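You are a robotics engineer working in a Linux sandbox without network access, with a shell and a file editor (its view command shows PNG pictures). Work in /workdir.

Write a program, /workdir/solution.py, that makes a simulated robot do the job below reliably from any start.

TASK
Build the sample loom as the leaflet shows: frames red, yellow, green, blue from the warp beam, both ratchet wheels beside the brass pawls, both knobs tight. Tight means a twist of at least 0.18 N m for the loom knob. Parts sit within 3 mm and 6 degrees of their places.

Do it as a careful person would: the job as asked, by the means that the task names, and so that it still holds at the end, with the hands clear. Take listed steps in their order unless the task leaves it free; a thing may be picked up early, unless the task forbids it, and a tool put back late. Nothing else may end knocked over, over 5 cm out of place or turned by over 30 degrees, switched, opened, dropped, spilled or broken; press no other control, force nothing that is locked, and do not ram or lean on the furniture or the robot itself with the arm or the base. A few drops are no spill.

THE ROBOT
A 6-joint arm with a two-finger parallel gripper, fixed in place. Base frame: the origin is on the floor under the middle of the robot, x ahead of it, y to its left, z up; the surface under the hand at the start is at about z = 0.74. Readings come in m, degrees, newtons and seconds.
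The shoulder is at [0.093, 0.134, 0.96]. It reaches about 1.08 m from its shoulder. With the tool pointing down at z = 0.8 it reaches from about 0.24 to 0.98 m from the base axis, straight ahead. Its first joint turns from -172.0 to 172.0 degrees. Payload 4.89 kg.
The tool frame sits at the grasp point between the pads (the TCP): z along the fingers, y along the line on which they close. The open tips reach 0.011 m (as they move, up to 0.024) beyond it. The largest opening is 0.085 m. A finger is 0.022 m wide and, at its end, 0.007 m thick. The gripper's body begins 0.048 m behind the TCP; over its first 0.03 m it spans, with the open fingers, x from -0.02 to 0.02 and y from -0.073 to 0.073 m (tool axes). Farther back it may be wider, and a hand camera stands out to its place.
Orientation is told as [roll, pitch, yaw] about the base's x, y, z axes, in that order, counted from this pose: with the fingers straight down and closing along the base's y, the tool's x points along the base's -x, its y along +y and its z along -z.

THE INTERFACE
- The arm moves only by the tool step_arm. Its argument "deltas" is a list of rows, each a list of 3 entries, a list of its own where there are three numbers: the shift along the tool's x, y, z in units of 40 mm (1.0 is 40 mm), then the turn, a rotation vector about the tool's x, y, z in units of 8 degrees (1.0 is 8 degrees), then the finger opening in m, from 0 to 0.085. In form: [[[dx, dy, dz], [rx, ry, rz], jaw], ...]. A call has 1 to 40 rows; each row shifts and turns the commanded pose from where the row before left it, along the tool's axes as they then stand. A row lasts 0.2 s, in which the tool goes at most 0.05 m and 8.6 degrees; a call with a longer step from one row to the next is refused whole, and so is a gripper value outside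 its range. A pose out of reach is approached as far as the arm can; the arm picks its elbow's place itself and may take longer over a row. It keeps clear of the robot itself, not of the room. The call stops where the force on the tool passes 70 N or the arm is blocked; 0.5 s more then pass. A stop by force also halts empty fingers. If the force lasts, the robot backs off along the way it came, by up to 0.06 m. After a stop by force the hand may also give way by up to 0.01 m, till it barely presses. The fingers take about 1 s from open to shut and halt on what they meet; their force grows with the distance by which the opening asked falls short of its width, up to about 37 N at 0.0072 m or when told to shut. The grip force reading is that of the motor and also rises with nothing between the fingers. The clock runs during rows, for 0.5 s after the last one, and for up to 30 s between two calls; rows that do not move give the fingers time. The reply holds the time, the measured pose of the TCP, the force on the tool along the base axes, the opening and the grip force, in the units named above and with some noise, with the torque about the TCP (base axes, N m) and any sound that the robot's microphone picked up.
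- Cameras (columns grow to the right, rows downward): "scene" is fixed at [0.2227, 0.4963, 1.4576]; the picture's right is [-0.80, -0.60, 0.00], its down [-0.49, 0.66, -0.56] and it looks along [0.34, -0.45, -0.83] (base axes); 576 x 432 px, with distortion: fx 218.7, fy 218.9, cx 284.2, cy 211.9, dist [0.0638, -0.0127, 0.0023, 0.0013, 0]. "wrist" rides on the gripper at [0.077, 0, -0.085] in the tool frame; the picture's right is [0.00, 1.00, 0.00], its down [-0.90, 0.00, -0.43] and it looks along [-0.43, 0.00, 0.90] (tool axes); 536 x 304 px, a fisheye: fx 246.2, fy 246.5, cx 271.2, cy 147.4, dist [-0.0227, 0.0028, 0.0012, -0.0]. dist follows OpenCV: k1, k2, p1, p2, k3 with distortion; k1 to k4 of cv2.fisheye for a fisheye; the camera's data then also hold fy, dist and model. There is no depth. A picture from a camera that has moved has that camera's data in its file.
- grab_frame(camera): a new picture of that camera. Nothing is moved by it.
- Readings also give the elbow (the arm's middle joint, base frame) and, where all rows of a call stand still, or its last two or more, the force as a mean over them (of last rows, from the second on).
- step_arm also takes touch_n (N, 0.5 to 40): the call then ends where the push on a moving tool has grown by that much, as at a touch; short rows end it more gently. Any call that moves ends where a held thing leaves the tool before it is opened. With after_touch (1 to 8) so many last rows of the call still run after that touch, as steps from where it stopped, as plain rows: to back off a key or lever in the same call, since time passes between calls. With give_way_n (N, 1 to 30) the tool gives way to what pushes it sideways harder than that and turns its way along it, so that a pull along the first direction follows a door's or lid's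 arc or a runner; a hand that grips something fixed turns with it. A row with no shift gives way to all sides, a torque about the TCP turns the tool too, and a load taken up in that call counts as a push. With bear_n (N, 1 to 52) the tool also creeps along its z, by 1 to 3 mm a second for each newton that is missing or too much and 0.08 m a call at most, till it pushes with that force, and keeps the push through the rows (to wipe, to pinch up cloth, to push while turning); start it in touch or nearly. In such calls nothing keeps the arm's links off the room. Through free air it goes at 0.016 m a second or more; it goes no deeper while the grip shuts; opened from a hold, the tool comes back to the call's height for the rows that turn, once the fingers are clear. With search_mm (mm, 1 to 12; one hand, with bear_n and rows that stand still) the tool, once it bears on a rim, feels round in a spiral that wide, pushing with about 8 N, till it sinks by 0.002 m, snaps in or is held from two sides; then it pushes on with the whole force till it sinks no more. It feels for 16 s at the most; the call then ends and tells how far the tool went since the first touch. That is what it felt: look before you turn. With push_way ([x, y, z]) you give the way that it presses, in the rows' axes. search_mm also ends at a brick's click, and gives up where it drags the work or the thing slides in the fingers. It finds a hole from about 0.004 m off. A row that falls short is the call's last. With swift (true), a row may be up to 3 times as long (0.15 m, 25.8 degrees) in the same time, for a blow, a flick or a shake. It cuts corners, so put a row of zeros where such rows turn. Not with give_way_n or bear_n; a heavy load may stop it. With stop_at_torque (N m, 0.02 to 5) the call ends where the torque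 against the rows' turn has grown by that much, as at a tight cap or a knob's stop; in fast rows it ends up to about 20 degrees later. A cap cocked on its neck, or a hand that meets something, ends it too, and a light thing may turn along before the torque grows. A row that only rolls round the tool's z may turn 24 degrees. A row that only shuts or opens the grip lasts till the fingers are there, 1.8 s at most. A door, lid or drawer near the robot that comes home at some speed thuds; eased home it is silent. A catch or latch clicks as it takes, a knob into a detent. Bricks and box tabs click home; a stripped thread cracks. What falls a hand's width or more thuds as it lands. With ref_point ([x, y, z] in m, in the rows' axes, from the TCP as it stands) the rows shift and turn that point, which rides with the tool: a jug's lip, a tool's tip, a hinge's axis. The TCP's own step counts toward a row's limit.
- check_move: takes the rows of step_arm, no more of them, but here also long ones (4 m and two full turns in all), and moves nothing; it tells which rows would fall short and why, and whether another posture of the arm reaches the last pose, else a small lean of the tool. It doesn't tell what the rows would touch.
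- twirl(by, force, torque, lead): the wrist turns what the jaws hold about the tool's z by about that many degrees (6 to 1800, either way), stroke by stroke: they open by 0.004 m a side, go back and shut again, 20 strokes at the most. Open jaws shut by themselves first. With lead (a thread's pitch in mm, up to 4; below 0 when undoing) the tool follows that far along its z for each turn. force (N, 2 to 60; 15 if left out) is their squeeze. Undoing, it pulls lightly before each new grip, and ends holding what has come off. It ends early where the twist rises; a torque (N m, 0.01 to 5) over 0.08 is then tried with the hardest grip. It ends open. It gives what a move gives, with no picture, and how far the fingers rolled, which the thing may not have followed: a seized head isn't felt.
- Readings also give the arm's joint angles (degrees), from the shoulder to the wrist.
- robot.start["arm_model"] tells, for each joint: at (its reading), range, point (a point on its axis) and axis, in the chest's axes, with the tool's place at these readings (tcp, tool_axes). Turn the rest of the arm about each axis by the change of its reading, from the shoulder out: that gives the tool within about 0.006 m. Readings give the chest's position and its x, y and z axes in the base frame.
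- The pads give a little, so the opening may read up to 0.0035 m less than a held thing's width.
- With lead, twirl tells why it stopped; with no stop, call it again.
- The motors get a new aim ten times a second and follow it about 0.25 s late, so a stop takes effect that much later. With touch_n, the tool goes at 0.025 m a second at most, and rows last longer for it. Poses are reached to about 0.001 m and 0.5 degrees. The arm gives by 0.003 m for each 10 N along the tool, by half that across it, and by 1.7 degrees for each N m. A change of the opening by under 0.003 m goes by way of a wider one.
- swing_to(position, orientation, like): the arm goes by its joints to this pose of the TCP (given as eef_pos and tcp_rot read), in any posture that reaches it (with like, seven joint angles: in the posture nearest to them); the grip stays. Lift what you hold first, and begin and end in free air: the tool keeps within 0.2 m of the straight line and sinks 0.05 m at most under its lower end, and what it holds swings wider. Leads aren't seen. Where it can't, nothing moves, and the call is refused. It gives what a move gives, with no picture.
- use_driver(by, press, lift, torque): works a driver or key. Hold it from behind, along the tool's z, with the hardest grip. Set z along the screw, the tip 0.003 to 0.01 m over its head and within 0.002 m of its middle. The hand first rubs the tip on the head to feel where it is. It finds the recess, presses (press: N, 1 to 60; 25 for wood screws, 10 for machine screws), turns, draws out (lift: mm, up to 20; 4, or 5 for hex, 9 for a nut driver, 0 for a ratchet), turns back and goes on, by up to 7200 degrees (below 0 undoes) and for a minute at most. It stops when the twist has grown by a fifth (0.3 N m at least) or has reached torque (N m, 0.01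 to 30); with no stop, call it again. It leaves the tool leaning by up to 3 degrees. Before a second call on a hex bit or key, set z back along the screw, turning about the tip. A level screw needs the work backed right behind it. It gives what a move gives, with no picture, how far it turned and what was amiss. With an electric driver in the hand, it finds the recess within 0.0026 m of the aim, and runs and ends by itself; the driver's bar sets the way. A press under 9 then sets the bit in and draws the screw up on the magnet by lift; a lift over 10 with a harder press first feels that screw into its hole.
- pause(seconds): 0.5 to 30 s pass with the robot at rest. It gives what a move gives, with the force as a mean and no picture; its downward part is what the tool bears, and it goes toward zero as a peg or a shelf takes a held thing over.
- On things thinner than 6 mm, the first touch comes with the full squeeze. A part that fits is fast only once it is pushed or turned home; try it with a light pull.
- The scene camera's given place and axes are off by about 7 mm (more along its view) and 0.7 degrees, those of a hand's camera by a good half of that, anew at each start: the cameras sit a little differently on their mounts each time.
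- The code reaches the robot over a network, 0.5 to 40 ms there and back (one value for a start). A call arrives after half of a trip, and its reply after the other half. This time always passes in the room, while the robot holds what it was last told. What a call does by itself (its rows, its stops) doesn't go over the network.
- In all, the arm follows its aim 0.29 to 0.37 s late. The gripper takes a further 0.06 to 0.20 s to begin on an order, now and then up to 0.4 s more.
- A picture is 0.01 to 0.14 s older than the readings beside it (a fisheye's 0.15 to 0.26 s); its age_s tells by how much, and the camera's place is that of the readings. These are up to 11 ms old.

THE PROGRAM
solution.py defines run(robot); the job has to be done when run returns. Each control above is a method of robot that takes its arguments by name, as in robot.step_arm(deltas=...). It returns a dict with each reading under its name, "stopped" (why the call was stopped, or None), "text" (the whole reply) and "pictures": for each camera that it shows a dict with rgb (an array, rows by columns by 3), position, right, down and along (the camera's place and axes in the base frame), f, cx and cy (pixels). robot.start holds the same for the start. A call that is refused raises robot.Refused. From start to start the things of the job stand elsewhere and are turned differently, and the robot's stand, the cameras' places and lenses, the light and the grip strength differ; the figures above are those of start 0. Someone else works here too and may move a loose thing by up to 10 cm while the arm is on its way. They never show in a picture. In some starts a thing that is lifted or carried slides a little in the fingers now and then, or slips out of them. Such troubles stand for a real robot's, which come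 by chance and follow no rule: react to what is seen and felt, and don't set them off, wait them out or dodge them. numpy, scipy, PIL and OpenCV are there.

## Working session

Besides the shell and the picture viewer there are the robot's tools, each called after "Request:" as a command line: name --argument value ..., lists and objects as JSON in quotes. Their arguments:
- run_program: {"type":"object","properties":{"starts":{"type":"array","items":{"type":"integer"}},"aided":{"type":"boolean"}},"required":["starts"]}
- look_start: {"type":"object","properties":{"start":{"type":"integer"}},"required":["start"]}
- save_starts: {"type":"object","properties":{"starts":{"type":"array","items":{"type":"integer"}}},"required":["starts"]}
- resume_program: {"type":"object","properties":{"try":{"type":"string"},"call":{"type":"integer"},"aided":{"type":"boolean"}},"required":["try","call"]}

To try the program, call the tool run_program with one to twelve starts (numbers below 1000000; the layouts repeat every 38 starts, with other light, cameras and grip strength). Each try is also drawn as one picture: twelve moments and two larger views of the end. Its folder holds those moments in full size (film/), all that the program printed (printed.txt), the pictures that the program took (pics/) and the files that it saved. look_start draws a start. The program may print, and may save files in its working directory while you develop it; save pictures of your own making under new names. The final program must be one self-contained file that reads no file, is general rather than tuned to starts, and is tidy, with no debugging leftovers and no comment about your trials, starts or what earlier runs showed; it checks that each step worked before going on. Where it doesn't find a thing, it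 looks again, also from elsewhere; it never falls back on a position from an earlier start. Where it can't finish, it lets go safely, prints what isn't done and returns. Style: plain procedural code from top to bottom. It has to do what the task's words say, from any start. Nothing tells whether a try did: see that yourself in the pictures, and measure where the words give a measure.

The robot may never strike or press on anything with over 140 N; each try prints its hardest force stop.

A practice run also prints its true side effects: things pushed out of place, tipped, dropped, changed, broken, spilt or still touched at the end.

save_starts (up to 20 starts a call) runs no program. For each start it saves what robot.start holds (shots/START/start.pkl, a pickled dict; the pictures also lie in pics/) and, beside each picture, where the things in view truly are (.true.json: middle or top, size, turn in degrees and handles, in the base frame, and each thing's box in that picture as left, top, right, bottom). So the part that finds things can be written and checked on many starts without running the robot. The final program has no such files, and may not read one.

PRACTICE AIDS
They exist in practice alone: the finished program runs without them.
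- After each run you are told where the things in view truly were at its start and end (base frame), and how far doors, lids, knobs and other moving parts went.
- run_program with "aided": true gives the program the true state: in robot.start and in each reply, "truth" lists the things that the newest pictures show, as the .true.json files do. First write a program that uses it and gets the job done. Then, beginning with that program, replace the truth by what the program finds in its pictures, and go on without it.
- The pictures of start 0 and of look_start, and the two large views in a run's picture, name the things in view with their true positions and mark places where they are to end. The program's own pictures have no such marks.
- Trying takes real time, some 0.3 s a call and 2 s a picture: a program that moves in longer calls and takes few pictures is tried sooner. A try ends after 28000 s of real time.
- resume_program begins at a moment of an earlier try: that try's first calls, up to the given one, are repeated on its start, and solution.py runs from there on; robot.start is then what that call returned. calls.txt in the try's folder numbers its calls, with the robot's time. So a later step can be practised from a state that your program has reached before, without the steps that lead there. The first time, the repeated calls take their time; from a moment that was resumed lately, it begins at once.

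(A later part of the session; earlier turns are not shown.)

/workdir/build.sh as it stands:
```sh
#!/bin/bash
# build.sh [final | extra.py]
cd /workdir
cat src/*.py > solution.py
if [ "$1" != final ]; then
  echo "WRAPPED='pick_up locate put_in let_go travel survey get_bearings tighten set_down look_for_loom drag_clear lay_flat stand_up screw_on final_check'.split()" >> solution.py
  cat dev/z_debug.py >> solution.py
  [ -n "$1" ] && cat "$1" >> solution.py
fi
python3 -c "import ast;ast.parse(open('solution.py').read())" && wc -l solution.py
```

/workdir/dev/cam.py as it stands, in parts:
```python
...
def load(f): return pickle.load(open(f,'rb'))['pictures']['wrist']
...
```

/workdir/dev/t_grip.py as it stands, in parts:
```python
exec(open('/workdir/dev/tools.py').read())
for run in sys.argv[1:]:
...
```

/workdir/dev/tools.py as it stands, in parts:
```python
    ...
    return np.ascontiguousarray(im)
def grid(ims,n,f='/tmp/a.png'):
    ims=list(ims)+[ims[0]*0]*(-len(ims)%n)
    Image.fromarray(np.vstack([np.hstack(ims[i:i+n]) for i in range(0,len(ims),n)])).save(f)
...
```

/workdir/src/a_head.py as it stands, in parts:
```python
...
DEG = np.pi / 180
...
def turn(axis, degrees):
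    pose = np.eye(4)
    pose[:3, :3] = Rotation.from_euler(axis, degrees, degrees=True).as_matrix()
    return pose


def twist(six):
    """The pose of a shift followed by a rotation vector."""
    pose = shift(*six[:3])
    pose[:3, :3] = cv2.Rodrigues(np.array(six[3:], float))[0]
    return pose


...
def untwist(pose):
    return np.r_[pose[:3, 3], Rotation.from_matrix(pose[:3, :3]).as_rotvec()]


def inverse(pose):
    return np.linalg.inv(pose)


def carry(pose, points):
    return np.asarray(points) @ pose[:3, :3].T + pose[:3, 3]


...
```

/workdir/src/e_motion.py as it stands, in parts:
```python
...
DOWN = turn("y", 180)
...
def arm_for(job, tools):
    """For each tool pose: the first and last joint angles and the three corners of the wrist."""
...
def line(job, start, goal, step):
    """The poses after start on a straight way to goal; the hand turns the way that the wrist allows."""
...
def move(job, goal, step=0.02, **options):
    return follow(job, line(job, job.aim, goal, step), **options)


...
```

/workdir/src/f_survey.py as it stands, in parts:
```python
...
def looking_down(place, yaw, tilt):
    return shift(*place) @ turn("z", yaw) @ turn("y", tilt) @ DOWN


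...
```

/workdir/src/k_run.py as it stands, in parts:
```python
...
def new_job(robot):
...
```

```bash
cd /workdir; cat dev/show.sh; W=330 dev/show.sh 015_start7 'put_in first' 34; grep -a -A3 -n 'seat ' runs/015_start7/log.txt | grep -a seat
```

```text
#!/bin/bash
# show.sh run 'from' [n]
awk "/$2/,0" /workdir/runs/$1/log.txt | grep -v '> travel\|> plan_grasp\|> creep\|photo$' | sed -e 's/step_arm //' -e 's/{} //' -e 's/stopped in row/STOP/' -e 's/: the force on the tool changed.*/ touch/' -e 's/, / /g' -e 's/  */ /g' | cut -c1-${W:-170} | head -${3:-60}
> put_in first knob
 #82 rows 24 t 186.3 p [ 578.7 -376.7 937.7] r [-0.1 -1.0 -49.1] F [-0.3 -0.7 -0.5] T [-0.02 0.03 0.0] gap 27.8 29.1 
 #83 rows 3 t 187.6 p [ 578.8 -378. 920.1] r [-0.1 -1.0 -49.1] F [-0.3 0.0 -0.1] T [0.01 0.04 0.0] gap 27.8 28.3 
 #84 photo ([0.579 -0.378 0.9] 98.0 1)
 grip q 0.64 [-1. 0.29 21.66 0.02 0.57 -0. ] truth d [ 0.52 -1.16 -1.6 ] dyaw 122.9 tilt 1
 loom q 0.72 [ 569.76 -454.55 740. ] yaw -19.32 tilt 0.0 truth d [-0.24 1.46 0. ] dyaw -0.3 tilt 0
 #85 rows 3 t 189.2 p [ 579.1 -378.4 911.7] r [0.2 -0.6 -49.1] F [-0.1 -0.1 0.4] T [0.0 0.01 -0.01] gap 27.8 29.2 
 #86 rows 2 t 190.2 p [ 579.1 -379.3 911.6] r [0.2 -0.6 -49.1] F [0.2 -0.5 0.0] T [0.0 -0.01 -0.01] gap 27.8 28.7 
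 settled [-0.25 -0.06 0.05 -0.18 -0.03 -0.22]
 #87 rows 10 {'touch_n': 3.5} t 192.4 p [ 580.2 -379.1 904. ] r [0.3 -0.6 -49.1] F [4.0 0.4 -1.4] T [0.06 -0.01 0.04] gap 27.8 28.6 STOP 9 touch
 #88 rows 4 {'touch_n': 3.5} t 193.6 p [ 580.3 -379.1 904. ] r [0.3 -0.4 -49.5] F [-0.8 0.8 -0.9] T [0.11 -0.22 0.08] gap 27.8 28.9 STOP 3 touch
> tighten first knob
 #89 twirl rows 0 {'by': 360 'force': 15 'torque': 0.25 'lead': 1.0} t 223.0 p [ 579.9 -378.3 903.7] r [-0.3 -0.8 -49.7] F [-0.4 -0.6 0.3] T [-0.01 -0.02 -0.01] gap 42.3 0.0 mean force: [0.04 0.17 0.04] joint angles: [-48.0 26.1 0.0 94.1 121.0 90.3 1.8] fingers rolled: 360.0 strokes: 4
 #90 photo ([0.58 -0.379 0.883] 96.0 0)
 #91 twirl rows 0 {'by': 360 'force': 15 'torque': 0.25 'lead': 1.0} t 252.7 p [ 580.2 -378.5 903.4] r [-0.6 -1.0 -50.0] F [-0.6 0.1 0.0] T [0.0 -0.01 0.0] gap 42.3 0.2 mean force: [0.01 0.18 -0.03] joint angles: [-47.8 26.2 0.0 94.2 121.3 90.6 2.2] fingers rolled: 360.0 strokes: 4
 #92 photo ([0.58 -0.379 0.882] 95.0 0)
 #93 twirl rows 0 {'by': 360 'force': 15 'torque': 0.25 'lead': 1.0} t 282.8 p [ 580. -378.3 902.7] r [-1.0 -1.2 -50.0] F [0.4 -0.4 0.5] T [-0.03 -0.02 0.01] gap 42.3 0.1 mean force: [-0.01 -0.01 -0.04] joint angles: [-47.7 26.1 0.0 94.4 121.7 91.0 2.3] fingers rolled: 360.0 strokes: 4
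 #94 photo ([0.58 -0.379 0.881] 94.0 0)
 #95 twirl rows 0 {'by': 360 'force': 15 'torque': 0.25 'lead': 1.0} t 312.6 p [ 580.1 -378.1 901.7] r [-1.1 -1.6 -49.8] F [0.2 0.3 -0.3] T [-0.02 0.01 -0.02] gap 41.7 0.0 mean force: [0.08 0.08 0.07] joint angles: [-47.6 26.0 0.0 94.8 122.4 91.1 2.2] fingers rolled: 360.0 strokes: 4
 #96 photo ([0.58 -0.379 0.88] 93.0 0)
 #97 twirl rows 0 {'by': 360 'force': 15 'torque': 0.25 'lead': 1.0} t 342.6 p [ 580.5 -379. 901.1] r [-1.0 -2.0 -49.6] F [0.4 0.9 0.4] T [-0.01 0.0 -0.03] gap 41.3 0.1 mean force: [0.08 -0.06 0.08] joint angles: [-47.7 26.1 0.0 95.0 123.0 91.0 2.0] fingers rolled: 360.0 strokes: 4
 #98 photo ([0.58 -0.379 0.879] 88.0 0)
 #99 twirl rows 0 {'by': 360 'force': 15 'torque': 0.25 'lead': 1.0} t 367.8 p [ 579.8 -378.4 900.9] r [-0.4 -2.3 -60.3] F [0.1 0.0 0.7] T [0.03 -0.03 0.01] gap 41.3 0.1 the twist at the wrist rose to the torque asked for mean force: [-0.05 -0.19 -0.01] joint angles: [-47.7 25.9 0.0 95.4 123.4 90.9 12.6] fingers rolled: 173.0 st
 #100 photo ([0.58 -0.379 0.879] -106.0 0)
> let_go first knob
 #101 rows 1 t 369.3 p [ 579.8 -378.4 900.9] r [-0.4 -2.3 -60.3] F [0.4 0.7 -0.2] T [0.03 0.0 0.04] gap 37.3 0.1 
 #102 rows 9 t 371.8 p [ 580.8 -377.1 970.3] r [-0.4 -2.3 -60.3] F [-0.7 0.5 -0.1] T [-0.01 -0.01 0.0] gap 37.3 0.0 
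#103 photo ([0.58 -0.379 0.879] -106.0 0)
loom q 0.71 [ 569.66 -453.99 740. ] yaw -19.19 tilt 0.0 truth d [0.65 2.01 0. ] dyaw -0.2 tilt 0
seat True q 0.68 [-0.19 -0.28 -1.5 -0.03 0.7 0. ] truth d [-0.19 -0.17 -1. ] dyaw 86.8 tilt 0
> pick_up second knob
 > locate second knob
 #104 rows 1 t 373.8 p [ 580.7 -377.1 970.2] r [-0.4 -2.3 -60.3] F [0.2 0.5 0.0] T [0.02 -0.02 0.01] gap 85.3 0.0 
 grasp [ 0. 0. 19.93 -0. -0. -80. ] open 47 direct True turns 0
94:seat True q 0.59 [-0.05 -0.79 -0.15  0.    1.25  0.05] truth d [ 0.56  1.78 -1.  ] dyaw -0.1 tilt 13
136:seat True q 0.88 [ 0.3  -0.49  0.62  0.04  0.02  0.21] truth d [-1.1   0.28 -1.  ] dyaw -0.2 tilt 0
193:seat True q 0.68 [-0.19 -0.28 -1.5  -0.03  0.7   0.  ] truth d [-0.19 -0.17 -1.  ] dyaw 86.8 tilt 0
254:seat True q 0.53 [-0.55 -0.49 -1.93 -0.03  0.45  0.  ] truth d [-0.8  0.5 -1. ] dyaw -30.1 tilt 0
```

```bash
cd /workdir; W=200 dev/show.sh 015_start7 'put_in second' 12; grep -a 'rose to' runs/015_start*/log.txt | sed 's/.*gap//' ; echo; W=170 dev/show.sh 015_start3 'slipped' 30 | cut -c1-150; echo;  W=150 dev/show.sh 015_start5 'pick_up first' 26
```

```text
> put_in second knob
 #115 rows 25 t 400.6 p [ 530.4 -518.6 933.8] r [0.1 -0.5 -49.3] F [-0.5 0.2 -0.3] T [-0.01 0.0 -0.01] gap 28.0 28.6 
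 #116 rows 3 t 401.8 p [ 530.4 -519.5 919.6] r [0.0 -0.5 -49.3] F [0.2 0.1 -0.7] T [-0.03 0.02 0.02] gap 28.0 28.9 
 #117 photo ([0.58 -0.379 0.879] -106.0 0) ([0.53 -0.52 0.9] -138.0 1)
 grip q 0.5 [ -0.9 0.29 21.83 1.52 -0.03 179.99] truth d [ 1.18 -0.31 -1.85] dyaw 178.7 tilt 1
 loom q 0.66 [ 570.15 -453.38 740. ] yaw -18.98 tilt 0.0 truth d [1.15 2.63 0. ] dyaw 0.0 tilt 0
 #118 rows 3 t 404.2 p [ 530.9 -518.5 912.9] r [0.1 -1.1 -48.9] F [-0.2 -0.3 -0.2] T [-0.01 -0.03 0.02] gap 28.0 29.1 
 #119 rows 2 t 405.3 p [ 529.9 -517.8 912.7] r [0.1 -1.1 -48.9] F [0.0 0.0 -0.8] T [-0.01 0.01 -0.02] gap 28.0 29.2 
 #120 rows 2 t 406.3 p [ 530.9 -517.3 912.6] r [0.1 -1.0 -48.9] F [0.1 0.2 -0.5] T [-0.02 -0.01 -0.02] gap 28.0 28.8 
 settled [ 0.24 0.36 -0.79 -0.08 -0.03 -0.08]
 #121 rows 10 {'touch_n': 3.5} t 408.6 p [ 531.2 -518.2 904.1] r [0.0 -1.1 -48.9] F [-0.9 -1.5 -0.9] T [-0.02 -0.01 0.0] gap 28.0 28.8 STOP 9 touch
 #122 rows 4 {'touch_n': 3.5} t 409.8 p [ 531.2 -518.2 904.1] r [0.0 -1.1 -48.9] F [-1.2 -0.3 -0.2] T [-0.03 -0.02 0.03] gap 28.0 28.8 STOP 4 touch
 41.6 0.0 the twist at the wrist rose to the torque asked for mean force: [0.01, -0.02, -0.07] joint angles: [-42.1, 25.8, 0.0, 94.7, 121.1, 87.0, -36.7] fingers rolled: 216.0 strokes: 4 stopped: the twist at the wrist rose to the torque asked for
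 41.3 0.1 the twist at the wrist rose to the torque asked for mean force: [-0.05, -0.19, -0.01] joint angles: [-47.7, 25.9, 0.0, 95.4, 123.4, 90.9, 12.6] fingers rolled: 173.0 strokes: 4 stopped: the twist at the wrist rose to the torque asked for
 42.4 0.1 the twist at the wrist rose to the torque asked for mean force: [0.12, 0.11, -0.1] joint angles: [-60.0, 32.9, 0.0, 83.5, 117.2, 86.7, 3.3] fingers rolled: 183.0 strokes: 4 stopped: the twist at the wrist rose to the torque asked for

 !! Setback pick_up it slipped out of the fingers
> pick_up first knob
 > locate first knob
 #86 rows 1 t 190.5 p [ 115.9 -536.3 798. ] r [-0.1 -0.1 2.7] F [0.3 -1.1 -0.6] T [0.0 0.04 -0.01] gap 85.3 0.1 
 grasp None
 < plan_grasp cpu 17s
 #87 rows 10 t 210.4 p [ 337.8 -378. 933.4] r [-0.1 0.0 -56.0] F [-1.2 1.1 -0.5] T [-0.01 -0.01 0.02] gap 85.3 0.0 
 #89 rows 5 t 212.1 p [ 267.6 -399.8 875. ] r [0.0 0.1 -56.5] F [0.2 -0.2 0.3] T [0.05 0.02 -0.03] gap 85.3 0.1 
 judge 2 q 0.78 [ 268. -400.38 755.9 ] yaw 117.69 tilt 0.0 truth d [ 1. -0.38 -2.1 ] dyaw -93.3 tilt 0
 judge 2 q 0.59 [ 268.92 -402.12 757.31] yaw 128.97 tilt 58.6 truth d [ 1.92 -2.12 -0.69] dyaw -82.0 tilt 0
 judge 1 q 0.80 [ 268.7 -401.51 752.73] yaw 99.32 tilt 0.0 truth d [ 1.7 -1.51 -5.27] dyaw -111.7 tilt 0
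 grasp None
 < plan_grasp cpu 18s
 !! Setback locate there is no room to take it
 !! Setback pick_up there is no room to take it
> pick_up first knob
 > locate first knob
 grasp None
 < plan_grasp cpu 18s
 #91 rows 5 t 243.7 p [ 336.6 -377.7 939.1] r [0.0 0.1 -56.5] F [0.5 -0.7 -0.2] T [0.03 -0.01 -0.01] gap 85.3 0.0 
 #93 rows 5 t 245.4 p [ 267.6 -400.7 876.5] r [0.0 0.1 -56.0] F [-0.4 0.0 -0.3] T [-0.02 0.03 0.0] gap 85.3 0.0 
 judge 2 q 0.79 [ 267.52 -399.74 758.74] yaw 176.56 tilt 0.0 truth d [0.52 0.26 0.74] dyaw -34.4 tilt 0
 judge 2 q 0.58 [ 268.66 -401.78 758.6 ] yaw 130.08 tilt 55.6 truth d [ 1.66 -1.78 0.6 ] dyaw -80.9 tilt 0
 judge 1 q 0.82 [ 268.96 -402.08 752.12] yaw -39.73 tilt 0.0 truth d [ 1.96 -2.08 -5.88] dyaw 109.3 tilt 0
 grasp None
 < plan_grasp cpu 17s
 !! Setback locate there is no room to take it
 !! Setback pick_up there is no room to take it
> pick_up first knob
 > locate first knob

> pick_up first knob
 > locate first knob
 #78 rows 1 t 172.2 p [ 522.6 -407.7 950.3] r [0.3 0.5 104.7] F [0.6 -0.3 0.7] T [0.03 0.03 -0.01] gap 84.9 0.1 
 grasp [ 0. 0. 19.93 -0. -0. 0. ] open 47 direct True turns 0
 #79 rows 25 t 177.9 p [ 171.1 -619.8 893.2] r [-0.2 14.0 -63.7] F [-0.8 -0.1 -0.3] T [0.03 0.04 0.01] gap 84.9 0.0 
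 #81 rows 5 t 179.6 p [ 94.1 -619.1 839.1] r [-0.1 14.1 -63.6] F [0.5 1.0 -0.6] T [0.02 -0.04 -0.02] gap 84.9 0.1 
 judge 2 q 0.66 [ 85.01 -602.05 751.45] yaw 126.54 tilt 42.8 truth d [ 0.01 -0.05 -0.55] dyaw -123.5 tilt 43
 judge 2 q 0.79 [ 85.24 -601.6 752.04] yaw 137.17 tilt 42.6 truth d [0.24 0.4 0.04] dyaw -112.8 tilt 43
 judge 2 q 0.74 [ 85.33 -601.56 751.56] yaw 140.30 tilt 42.5 truth d [ 0.33 0.44 -0.44] dyaw -109.7 tilt 43
 judge 1 q 0.74 [ 85.36 -602.25 749.42] yaw 136.42 tilt 43.2 truth d [ 0.36 -0.25 -2.58] dyaw -113.6 tilt 43
 grasp [ 0. 0. 19.93 0. -0. 180. ] open 47 direct True turns 0
 < locate cpu 6s
 #83 rows 12 t 187.0 p [ 68.5 -590.9 822.7] r [5.4 -15.7 -53.4] F [0.8 -0.5 0.4] T [0.0 0.0 0.01] gap 47.1 0.0 
 #84 rows 5 t 187.9 p [ 68.5 -590.9 822.6] r [5.4 -15.7 -53.5] F [0.5 -0.1 0.1] T [0.02 0.0 -0.02] gap 47.1 0.1 
 #85 rows 2 t 188.7 p [ 68.5 -590.9 822.6] r [5.4 -15.7 -53.5] F [0.7 0.3 0.1] T [-0.01 0.01 0.02] gap 47.1 0.1 
 #86 rows 2 t 189.6 p [ 68.5 -590.9 822.6] r [5.4 -15.7 -53.5] F [0.0 -0.2 -0.4] T [0.01 -0.03 0.01] gap 47.1 0.0 
 #87 rows 2 t 190.5 p [ 68.5 -590.9 822.6] r [5.4 -15.7 -53.5] F [-0.6 -0.4 0.3] T [0.02 0.05 0.01] gap 47.1 0.0 
 settled [-24.52 -2.68 -15.33 -0.05 26.31 10.65]
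 judge 1 q 0.79 [ 85.75 -602.17 750.73] yaw 133.00 tilt 43.3 truth d [ 0.75 -0.17 -1.27] dyaw -117.0 tilt 43
 #89 rows 16 {'touch_n': 3.5} t 191.9 p [ 68.5 -590.8 822.6] r [5.1 -16.1 -53.4] F [0.0 0.5 -0.4] T [0.02 0.03 -0.01] gap 47.1 0.1 
 #90 rows 1 t 193.5 p [ 69. -590.8 822.6] r [5.1 -16.1 -53.4] F [0.1 0.1 -0.7] T [0.01 0.0 0.02] gap 0.0 28.5 
 #91 rows 1 t 195.2 p [ 69. -590.8 822.6] r [5.1 -16.1 -53.4] F [-0.2 -0.6 0.1] T [-0.03 -0.04 -0.04] gap 47.2 0.0 
 #92 rows 6 t 197.1 p [ 69.9 -608.1 912.3] r [5.7 4.0 -59.4] F [0.3 0.2 0.9] T [0.0 0.01 0.0] gap 47.2 0.0 
 !! Setback pick_up the fingers did not shut on it as planned
> pick_up first knob
 > locate first knob
```

```bash
cd /workdir; W=170 dev/show.sh 015_start4 'pick_up second' 50 | cut -c1-150
```

```text
> pick_up second knob
 > locate second knob
 #100 rows 1 t 374.4 p [ 621. -311.2 973.3] r [2.1 -2.2 -5.4] F [0.0 -0.1 0.0] T [0.03 0.03 0.0] gap 84.8 0.1 
 grasp [ -0. -0. 19.93 -0. -0. -60. ] open 47 direct True turns 0
 #101 rows 10 t 377.4 p [ 320. -389.1 894.3] r [0.2 -0.3 -41.3] F [-0.2 0.1 -0.1] T [0.01 0.02 -0.02] gap 84.8 0.0 
 #102 photo ([0.622 -0.309 0.879] 128.0 0)
 #103 rows 5 t 379.1 p [ 259.6 -428.3 835.1] r [0.2 -0.3 -41.2] F [0.4 0.6 -0.4] T [-0.01 0.01 -0.04] gap 84.8 0.2 
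 #104 photo ([0.622 -0.309 0.879] 128.0 0)
 judge 2 q 0.74 [ 261.61 -431.54 752.01] yaw -53.24 tilt 90.0 truth d [ 0.61 0.46 -1.99] dyaw -179.2 tilt 90
 judge 1 q 0.80 [ 262.89 -432.54 748.77] yaw 126.36 tilt 90.0 truth d [ 1.89 -0.54 -5.23] dyaw 0.4 tilt 90
 grasp [ 0. -0. 19.93 0. -0. 180. ] open 47 direct False turns 1
 < locate cpu 8s
 #105 rows 4 t 388.3 p [ 261.5 -430.8 831.4] r [-0.1 0.0 -53.3] F [-0.1 0.4 -0.5] T [0.02 -0.02 0.01] gap 47.6 0.1 
 #106 rows 5 t 390.0 p [ 261.6 -430.5 803.2] r [-0.1 -0.1 -53.3] F [-0.7 0.0 0.1] T [0.03 0.0 0.02] gap 47.6 0.1 
 settled [ 0.81 0.58 0.74 0.1 -0.1 0.06]
 #107 photo ([0.622 -0.309 0.879] 128.0 0)
 judge 1 q 0.73 [ 262.73 -432.81 749.04] yaw 127.06 tilt 90.0 truth d [ 1.73 -0.81 -4.96] dyaw 1.1 tilt 90
 #108 rows 12 {'touch_n': 3.5} t 393.3 p [ 261.8 -430.7 771.7] r [-0.1 -0.1 -53.3] F [-0.8 0.8 -0.5] T [0.05 0.01 -0.05] gap 47.6 0.0 
 #109 rows 1 t 394.6 p [ 261.8 -430.6 771.7] r [-0.1 -0.1 -53.3] F [0.0 0.7 0.9] T [0.0 0.0 0.01] gap 27.2 26.1 
 #110 photo ([0.622 -0.309 0.879] 128.0 0)
 grip q 0.48 [ -1.6 0. 19.96 -126.63 0. 127.92] truth d [ 0.76 -0.84 -2.33] dyaw 11.9 tilt 90
 #111 rows 7 t 397.7 p [ 261.6 -430.5 801.4] r [-0.1 -0.1 -53.3] F [-0.3 0.3 -0.1] T [0.05 -0.02 0.03] gap 27.2 25.5 
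< pick_up cpu 9s
> set_down second knob
 #112 rows 9 t 401.0 p [ 377.6 -339.7 823.1] r [0.0 -0.5 -0.3] F [0.3 -0.6 0.5] T [-0.03 0.0 -0.01] gap 27.2 25.6 
 #113 photo ([0.622 -0.309 0.879] 128.0 0)
 grip q 0.74 [ -1.7 -0.07 20.1 -127.1 0.05 127.42] truth d [ 1.19 0.12 -2.13] dyaw 169.5 tilt 90
 #114 rows 4 t 402.6 p [ 377.6 -339.6 793.8] r [0.0 -0.5 -0.3] F [0.2 0.5 -0.5] T [-0.01 0.02 0.01] gap 27.2 25.8 
 #115 rows 18 {'touch_n': 3.5} t 406.9 p [ 378.4 -340.1 771.7] r [-0.1 -0.1 0.1] F [0.2 -1.1 0.2] T [0.01 0.01 0.0] gap 27.2 25.6 STOP 18 touch
 #116 rows 3 {'touch_n': 3.5} t 408.1 p [ 378.3 -340.1 771.7] r [-0.1 -0.1 0.1] F [0.5 -0.4 0.5] T [-0.04 0.0 0.0] gap 27.2 25.7 STOP 3 touch
 > let_go second knob
 #117 rows 1 t 409.4 p [ 378.3 -340.1 771.7] r [-0.1 -0.1 0.1] F [-0.1 -0.7 0.0] T [0.01 -0.02 0.01] gap 37.1 0.0 
 #118 rows 10 t 412.1 p [ 378. -340.4 841. ] r [-0.1 -0.1 0.1] F [-0.4 -0.1 0.0] T [-0.03 0.0 0.04] gap 37.1 0.1 
> pick_up second knob
 > locate second knob
 #119 rows 1 t 413.7 p [ 378. -340.4 841. ] r [-0.1 -0.1 0.1] F [0.2 -0.4 -0.5] T [0.02 0.0 -0.02] gap 84.9 0.1 
 grasp [ 12.68 0. 16.29 49.61 -0. 173.03] open 47 direct False turns 1
 #120 rows 6 t 416.2 p [ 314.9 -410.3 888.6] r [-0.3 -32.0 0.3] F [0.0 -0.2 0.1] T [-0.02 -0.03 0.01] gap 84.9 0.0 
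 #121 photo ([0.622 -0.309 0.879] 128.0 0)
 #122 rows 5 t 417.9 p [ 330.7 -338.7 826.5] r [0.2 -31.8 0.0] F [-0.4 0.2 0.1] T [0.0 -0.02 0.01] gap 84.9 0.1 
 #123 photo ([0.622 -0.309 0.879] 128.0 0)
 judge 2 q 0.60 [ 377.45 -340.7 750.6 ] yaw 133.78 tilt 42.5 truth d [-0.55 -0.7 -3.4 ] dyaw -46.2 tilt 90
 judge 2 q 0.61 [ 378.17 -339.11 750.64] yaw -168.14 tilt 44.8 truth d [ 0.17 0.89 -3.36] dyaw 11.9 tilt 90
 judge 2 q 0.58 [ 373.4 -339.97 752.42] yaw 0.41 tilt 90.0 truth d [-4.6 0.03 -1.58] dyaw -179.6 tilt 90
 judge 2 q 0.82 [ 378.32 -339.95 752.47] yaw 0.92 tilt 90.0 truth d [ 0.32 0.05 -1.53] dyaw -179.1 tilt 90
 judge 1 q 0.84 [ 381.22 -340. 750.74] yaw 1.54 tilt 90.0 truth d [ 3.22 0. -3.26] dyaw -178.5 tilt 90
 grasp [ 12.68 0. 16.29 49.61 -0. 173.03] open 47 direct False turns 1
 < locate cpu 9s
 #124 rows 6 t 427.6 p [ 349. -340.9 796. ] r [0.4 -32.2 0.5] F [0.0 0.4 -0.1] T [-0.01 -0.02 -0.03] gap 47.3 0.1 
 settled [-0.38 -0.42 0.07 -0.18 -0.2 0.36]
```

```bash
cd /workdir; tail -32 runs/015_start4/log.txt | cut -c1-170 | grep -v '^ *[~^]*$' | head -24; python3 -c "
import pickle
d=pickle.load(open('shots/5/start.pkl','rb'))
for k,v in d['arm_model'].items(): print(k,v)
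print(d['joint angles'],d['eef_pos'])"; sed -n 80,84p runs/015_start5/calls.txt | cut -c1-300
```

```text
  File "solution.py", line 1393, in dev_run
    for item in job.parts[10:]: build_in(job,item)
  File "solution.py", line 1294, in build_in
    set_down(job, item)
  File "solution.py", line 1348, in g
    try: r = f(*a, **k)
  File "solution.py", line 1208, in set_down
    travel(job, raised(tool, 0.05))
  File "solution.py", line 1348, in g
    try: r = f(*a, **k)
  File "solution.py", line 838, in travel
    if not follow(job, poses):
  File "solution.py", line 776, in follow
    take_reading(job, job.robot.step_arm(deltas=rows, **options))
  File "solution.py", line 1330, in g
    q = f(**k); _D.n += 1
Refused: row 1 steps farther than a row can; nothing moved
real 754s cpu 108s calls 130 pics 45
at [-77.8, -3.84, 0.0, 109.72, 105.88, 90.02, -77.79]
range [[-170.0, 170.0], [-95.0, 112.0], [0.0, 0.0], [2.0, 164.0], [-66.0, 273.0], [-170.0, 170.0], [-175.0, 175.0]]
point [[0.06, 0.0, 0.0], [0.1949, 0.0292, 0.0], [0.1949, 0.0292, 0.0], [0.0608, 0.0293, 0.424], [0.1405, -0.3392, 0.3168], [0.2646, -0.3124, 0.3168], [0.2857, -0.4101, 0.2168]]
axis [[0.0, 0.0, 1.0], [0.9774, 0.2113, 0.0], [0.0, 0.0, 0.0], [0.9774, 0.2113, 0.0], [-0.9774, -0.2113, 0.0], [-0.2113, 0.9774, 0.0], [-0.0003, -0.0001, -1.0]]
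slides [False, False, False, False, False, False, False]
tcp [0.2857, -0.4101, 0.0748]
tool_axes [[-1.0, 0.0002, 0.0003], [0.0002, 1.0, -0.0001], [-0.0003, -0.0001, -1.0]]
[-77.8, -3.8, 0.0, 109.7, 105.9, 90.0, -77.8] [0.2856, -0.4101, 1.0349]
80 177.9 s grab_frame
81 179.6 s step_arm
82 179.7 s grab_frame
83 187.0 s step_arm
84 187.9 s step_arm
```

```bash
cd /workdir; grep -a -A22 '#124 ' runs/015_start4/log.txt | sed 's/step_arm //; s/, / /g; s/  */ /g' | cut -c1-170 | head -20; cat > dev/x4.py <<'E'
def dev_run(robot):
    job=new_job(robot); rng=np.random.default_rng(1); out=[]
    move(job,looking_down((0.42,-0.35,1.05),-40,0),0.04)
    while len(out)<500:
        b=rng.uniform(-105,25); p=carry(turn('z',b),(rng.uniform(0.35,1.1),0,rng.uniform(0.76,0.95)))
        a=rng.uniform(0,6.283); l=rng.uniform(0,62)*DEG
        g=twist(np.r_[p,l*np.cos(a),l*np.sin(a),0])@turn('z',rng.uniform(0,360))@DOWN
        f,last,c=arm_for(job,g[None]); s=np.linalg.norm(c[0,2]-job.shoulder)
        if not (0.2<s<0.83 and abs(last[0])<172): continue
        poses=line(job,job.aim,g,0.06)
        if len(poses)>40: continue
        steps=[untwist(inverse(a)@b) for a,b in zip([job.aim]+poses,poses)]
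        r=robot.r.check_move(deltas=[[(s[:3]/0.04).tolist(),(s[3:]/(8*DEG)).tolist(),job.jaw] for s in steps])
        out.append((g,len(poses),{k:v for k,v in r.items() if k not in('pictures','truth')}))
    pickle.dump((out,job.shoulder,job.aim),open('cm.pkl','wb'))
E
./build.sh dev/x4.py
```

```text
 #124 rows 6 {} t 427.6 p [ 349. -340.9 796. ] r [0.4 -32.2 0.5] F [0.0 0.4 -0.1] T [-0.01 -0.02 -0.03] gap 47.3 0.1 
 settled [-0.38 -0.42 0.07 -0.18 -0.2 0.36]
 #125 photo ([0.622 -0.309 0.879] 128.0 0)
 judge 1 q 0.82 [ 380.58 -339.96 751.57] yaw 0.49 tilt 90.0 truth d [ 2.58 0.04 -2.43] dyaw -179.5 tilt 90
 #126 rows 12 {'touch_n': 3.5} t 430.9 p [ 364.8 -341. 769.6] r [0.0 -32.2 1.1] F [1.1 0.3 0.3] T [-0.01 0.0 -0.01] gap 47.3 0.0 
 #127 rows 1 {} t 432.2 p [ 364.8 -341. 769.6] r [0.0 -32.2 1.1] F [-0.4 0.2 -0.8] T [-0.02 -0.02 0.02] gap 26.9 25.8 
 #128 photo ([0.622 -0.309 0.879] 128.0 0)
 grip q 0.61 [ -4.25 -0.02 22.33 -87.86 0.03 157.09] truth d [ 1.05 0.32 -1.45] dyaw 178.8 tilt 90
 #129 rows 7 {} t 434.5 p [ 365.7 -340.3 799.6] r [0.0 -32.2 1.1] F [0.4 -0.3 0.3] T [0.0 -0.01 0.03] gap 26.9 25.5 
< pick_up cpu 9s
> set_down second knob
 > travel
 #130 rows 40 {} t 443.0 p [ 178.2 -559.6 919.5] r [36.7 41.3 -158.1] F [0.3 -0.7 -0.6] T [-0.01 0.0 0.02] gap 27.1 25.8 
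Traceback (most recent call last):
 File "solution.py" line 1384 in run
 try: (globals().get('dev_run') or _run)(_Robot(robot))
 ~~~~~~~~~~~~~~~~~~~~~~~~~~~~~~~~~~^^^^^^^^^^^^^^^
 File "solution.py" line 1393 in dev_run
 for item in job.parts[10:]: build_in(job,item)
 ~~~~~~~~^^^^^^^^^^
1403 solution.py
```

Request:
run_program --starts '[5]' --aided true

```text
start 5: the program ran to its end; ended at 16 s after 501 calls; force stops 0; side effects: none; picture: runs/016_start5/film.png
truly, at the start (base frame, m): loom frame middle [0.535, -0.399, 0.808], turned 15.0 degrees; red heddle frame middle [0.764, -0.247, 0.793], turned -135.0 degrees; yellow heddle frame middle [0.858, -0.154, 0.793], turned -135.0 degrees; green heddle frame middle [0.733, -0.278, 0.793], turned -135.0 degrees; blue heddle frame middle [0.827, -0.185, 0.793], turned -135.0 degrees; reed middle [0.795, -0.216, 0.785], turned -135.0 degrees; warp beam middle [0.387, -0.579, 0.773], turned -134.0 degrees; take-up roller middle [0.227, -0.771, 0.769], turned -145.0 degrees; cross beam middle [0.711, -0.131, 0.758], turned -45.0 degrees; cross beam middle [0.641, -0.07, 0.758], turned 103.0 degrees; reed rail middle [0.3, -0.673, 0.757], turned -134.0 degrees; castle board middle [0.178, -0.771, 0.752], turned 150.0 degrees; loom knob middle [0.272, -0.513, 0.758], turned -143.0 degrees; loom knob middle [0.085, -0.602, 0.752], turned 160.0 degrees; beam board middle [0.288, -0.62, 0.76], turned -134.0 degrees
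truly, at the end (base frame, m): loom frame middle [0.535, -0.399, 0.808], turned 15.0 degrees; red heddle frame middle [0.764, -0.247, 0.793], turned -135.0 degrees; yellow heddle frame middle [0.858, -0.154, 0.793], turned -135.0 degrees; green heddle frame middle [0.733, -0.278, 0.793], turned -135.0 degrees; blue heddle frame middle [0.827, -0.185, 0.793], turned -135.0 degrees; reed middle [0.795, -0.216, 0.785], turned -135.0 degrees; warp beam middle [0.387, -0.579, 0.773], turned -134.0 degrees; take-up roller middle [0.227, -0.771, 0.769], turned -145.0 degrees; cross beam middle [0.711, -0.131, 0.758], turned -45.0 degrees; cross beam middle [0.641, -0.07, 0.758], turned 103.0 degrees; reed rail middle [0.3, -0.673, 0.757], turned -134.0 degrees; castle board middle [0.178, -0.771, 0.752], turned 150.0 degrees; loom knob middle [0.272, -0.513, 0.758], turned -143.0 degrees; loom knob middle [0.085, -0.602, 0.752], turned 160.0 degrees; beam board middle [0.288, -0.62, 0.76], turned -134.0 degrees
```

```bash
cd /workdir; cat > /tmp/k.py <<'E'
exec(open('/workdir/dev/tools.py').read())
import re,collections
out,sh,aim=pickle.load(open('runs/016_start5/cm.pkl','rb')); job=SimpleNamespace(shoulder=sh)
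print(out[0][2])
C=collections.Counter(re.sub(r'[-\d.]+','N',r['text'])[:260] for g,n,r in out)
for k,v in C.most_common(8): print(v,k)
print([r for g,n,r in out if 'itself' in r['text']][:1])
E
python3 /tmp/k.py
```

```text
{'stopped': None, 'text': 'every row is in reach', 'every row is in reach': ''}
451 every row is in reach
8 would fall short: row N, N, N, N (row N: the arm would meet the robot's body; short by N m and N degrees; no clear posture reaches the last pose from here; it does with the tool turned by [N, N, N] degrees about the base axes)
6 would fall short: row N (row N: joint N at its end (N is at the shoulder); short by N m and N degrees; no clear posture reaches the last pose from here; it does with the tool turned by [N, N, N] degrees about the base axes)
5 would fall short: row N, N (row N: the arm would meet the robot's body; short by N m and N degrees; no clear posture reaches the last pose from here; it does with the tool turned by [N, N, N] degrees about the base axes)
5 would fall short: row N, N, N (row N: the arm would meet the robot's body; short by N m and N degrees; no clear posture reaches the last pose from here; it does with the tool turned by [N, N, N] degrees about the base axes)
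5 would fall short: row N, N, N, N, N (row N: the arm would meet the robot's body; short by N m and N degrees; no clear posture reaches the last pose from here; it does with the tool turned by [N, N, N] degrees about the base axes)
4 would fall short: row N (row N: the arm would meet the robot's body; short by N m and N degrees; no clear posture reaches the last pose from here; it does with the tool turned by [N, N, N] degrees about the base axes)
3 would fall short: row N, N, N, N (row N: the arm would meet the robot's body; short by N m and N degrees; no clear posture reaches the last pose from here)
[]
```

```bash
cd /workdir; cat > /tmp/k.py <<'E'
exec(open('/workdir/dev/tools.py').read())
import re,collections
import matplotlib; matplotlib.use('Agg'); import matplotlib.pyplot as plt
out,sh,aim=pickle.load(open('runs/016_start5/cm.pkl','rb')); job=SimpleNamespace(shoulder=sh); print(sh)
G=np.array([o[0] for o in out]); f,l,c=arm_for(job,G)
kind=np.array([0 if 'every' in r['text'] else 1 if 'body' in r['text'] else 2 for g,n,r in out])
d=c[:,2]-sh; s=np.linalg.norm(d,axis=1); r=np.hypot(d[:,0],d[:,1])
j3=180-np.degrees(np.arccos(np.clip((.425**2+.392**2-s*s)/(2*.425*.392),-1,1)))
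j2=np.degrees(np.arctan2(r,d[:,2])-np.arccos(np.clip((.425**2+s*s-.392**2)/(2*.425*s),-1,1)))
fig,ax=plt.subplots(1,3,figsize=(15,5)); col=np.array(['g','r','b'])[kind]
ax[0].scatter(f,j2,c=col,s=9); ax[0].set_title('j1,j2'); ax[1].scatter(s,j3,c=col,s=9); ax[2].scatter(c[:,2,0],c[:,2,1],c=col,s=9); plt.savefig('/tmp/a.png',dpi=80)
for i in np.where(kind==2)[0]: print(round(s[i],3),round(f[i]),round(l[i]),round(j2[i]),round(j3[i]),out[i][2]['text'][18:70])
E
python3 /tmp/k.py
```

```text
Traceback (most recent call last):
  File "/tmp/k.py", line 3, in <module>
    import matplotlib; matplotlib.use('Agg'); import matplotlib.pyplot as plt
    ^^^^^^^^^^^^^^^^^
ModuleNotFoundError: No module named 'matplotlib'
```

View /tmp/a.png

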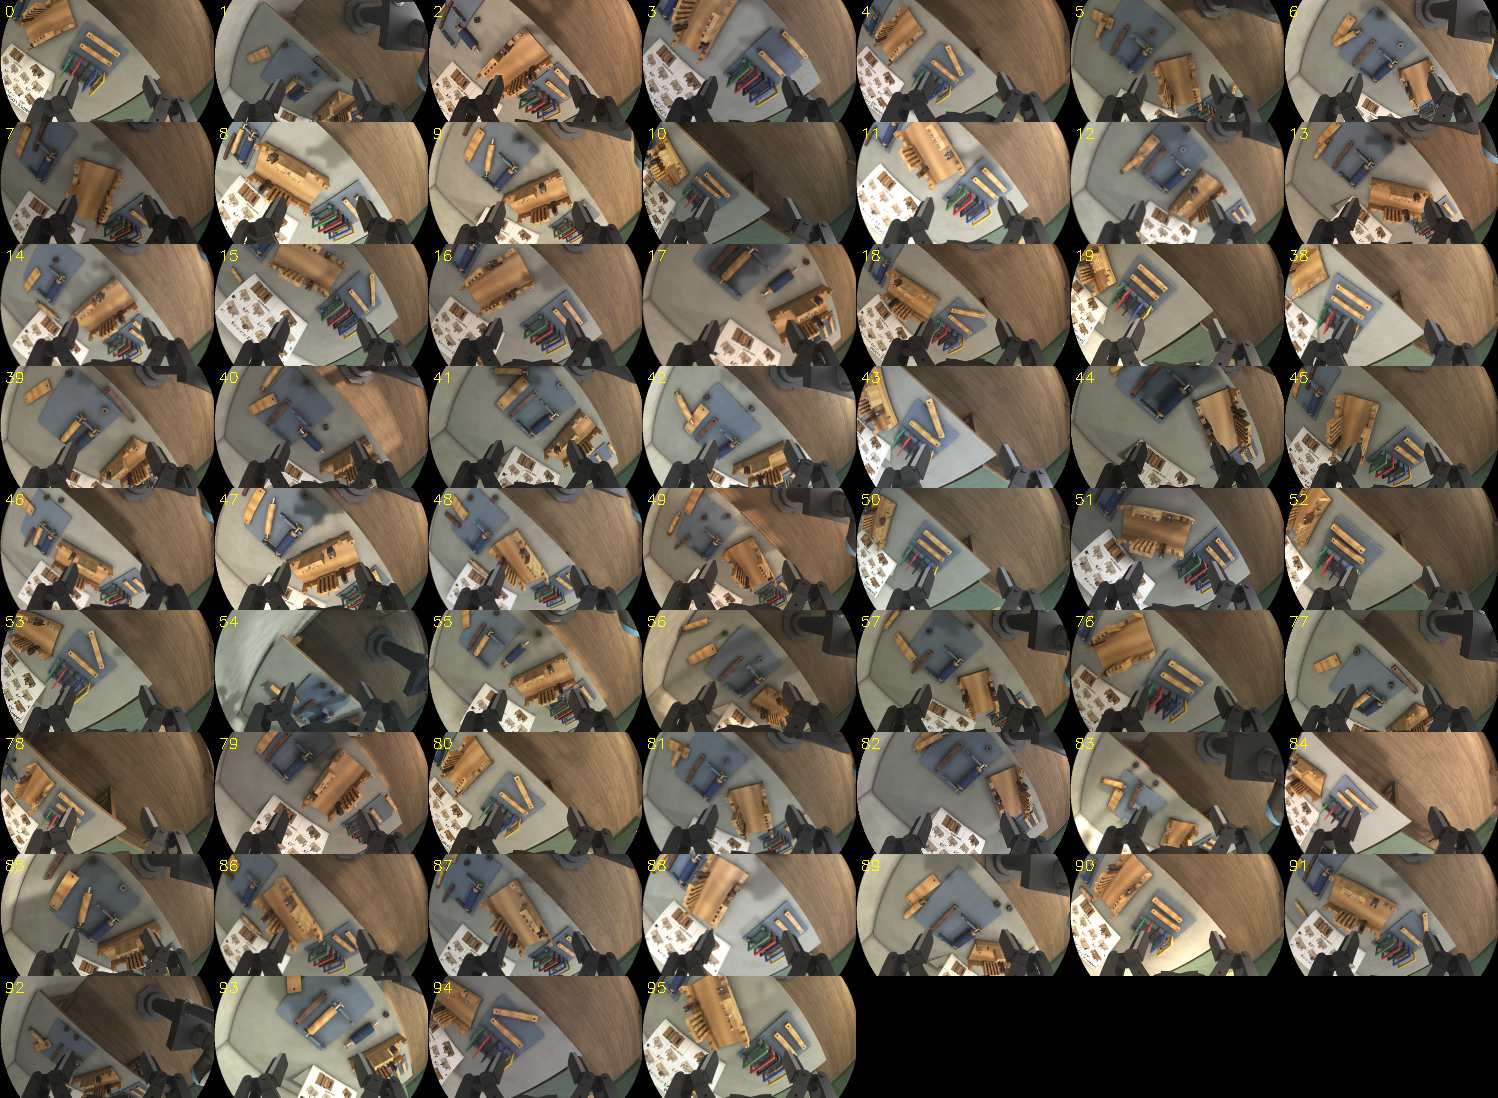

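```bash
cd /workdir; cat > /tmp/k.py <<'E'
exec(open('/workdir/dev/tools.py').read())
out,sh,aim=pickle.load(open('runs/016_start5/cm.pkl','rb')); job=SimpleNamespace(shoulder=sh); print(sh)
G=np.array([o[0] for o in out]); f,l,c=arm_for(job,G)
kind=np.array([0 if 'every' in r['text'] else 1 if 'body' in r['text'] else 2 for g,n,r in out])
d=c[:,2]-sh; s=np.linalg.norm(d,axis=1); r=np.hypot(d[:,0],d[:,1])
j3=180-np.degrees(np.arccos(np.clip((.425**2+.392**2-s*s)/(2*.425*.392),-1,1)))
j2=np.degrees(np.arctan2(r,d[:,2])-np.arccos(np.clip((.425**2+s*s-.392**2)/(2*.425*s),-1,1)))
print('joint', [(round(s[i],3),round(l[i])) for i in np.where(kind==2)[0]])
for lo in range(-150,30,10):
    m=(f>=lo)&(f<lo+10)
    if m.any(): print(lo,'ok j2',np.sort(j2[m&(kind==0)]).round()[:4],'s',np.sort(s[m&(kind==0)])[:3],'| body j2',np.sort(j2[m&(kind==1)]).round()[-4:],'s',np.sort(s[m&(kind==1)])[-4:])
E
python3 /tmp/k.py
```

```text
[ 0.06 -0.    0.96]
joint [(np.float64(0.828), 169), (np.float64(0.828), -50), (np.float64(0.826), -15), (np.float64(0.823), 170), (np.float64(0.827), 50), (np.float64(0.829), -164), (np.float64(0.825), 140), (np.float64(0.828), 98)]
-140 ok j2 [] s [] | body j2 [16. 18. 22. 42.] s [0.28 0.3  0.46 0.5 ]
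-130 ok j2 [] s [] | body j2 [39. 43. 55. 56.] s [0.63 0.64 0.74 0.75]
-120 ok j2 [13. 35. 38. 48.] s [0.42 0.47 0.57] | body j2 [34. 36. 37. 45.] s [0.47 0.51 0.51 0.66]
-110 ok j2 [-20.  -3.  -0.   9.] s [0.24 0.3  0.31] | body j2 [-4.] s [0.3]
-100 ok j2 [-15. -10.   3.  10.] s [0.21 0.23 0.24] | body j2 [] s []
-90 ok j2 [-24.  -8.  -6.   6.] s [0.21 0.21 0.23] | body j2 [] s []
-80 ok j2 [-2.  5.  8.  9.] s [0.22 0.22 0.31] | body j2 [] s []
-70 ok j2 [ 2.  3.  6. 10.] s [0.26 0.28 0.29] | body j2 [] s []
-60 ok j2 [-10.  -8.  -3.   6.] s [0.26 0.28 0.31] | body j2 [] s []
-50 ok j2 [-0.  6.  6. 10.] s [0.23 0.23 0.3 ] | body j2 [] s []
-40 ok j2 [-33. -24. -12.  -6.] s [0.23 0.24 0.25] | body j2 [] s []
-30 ok j2 [-19. -15.  -4.  -2.] s [0.26 0.27 0.3 ] | body j2 [] s []
-20 ok j2 [-11.  -2.  -2.   1.] s [0.26 0.27 0.28] | body j2 [] s []
-10 ok j2 [-5. -3.  7. 15.] s [0.25 0.25 0.32] | body j2 [] s []
0 ok j2 [ 6. 17. 17. 19.] s [0.35 0.38 0.38] | body j2 [] s []
10 ok j2 [27. 27. 29. 30.] s [0.45 0.47 0.5 ] | body j2 [] s []
20 ok j2 [45. 47. 77.] s [0.51 0.69 0.81] | body j2 [] s []
```

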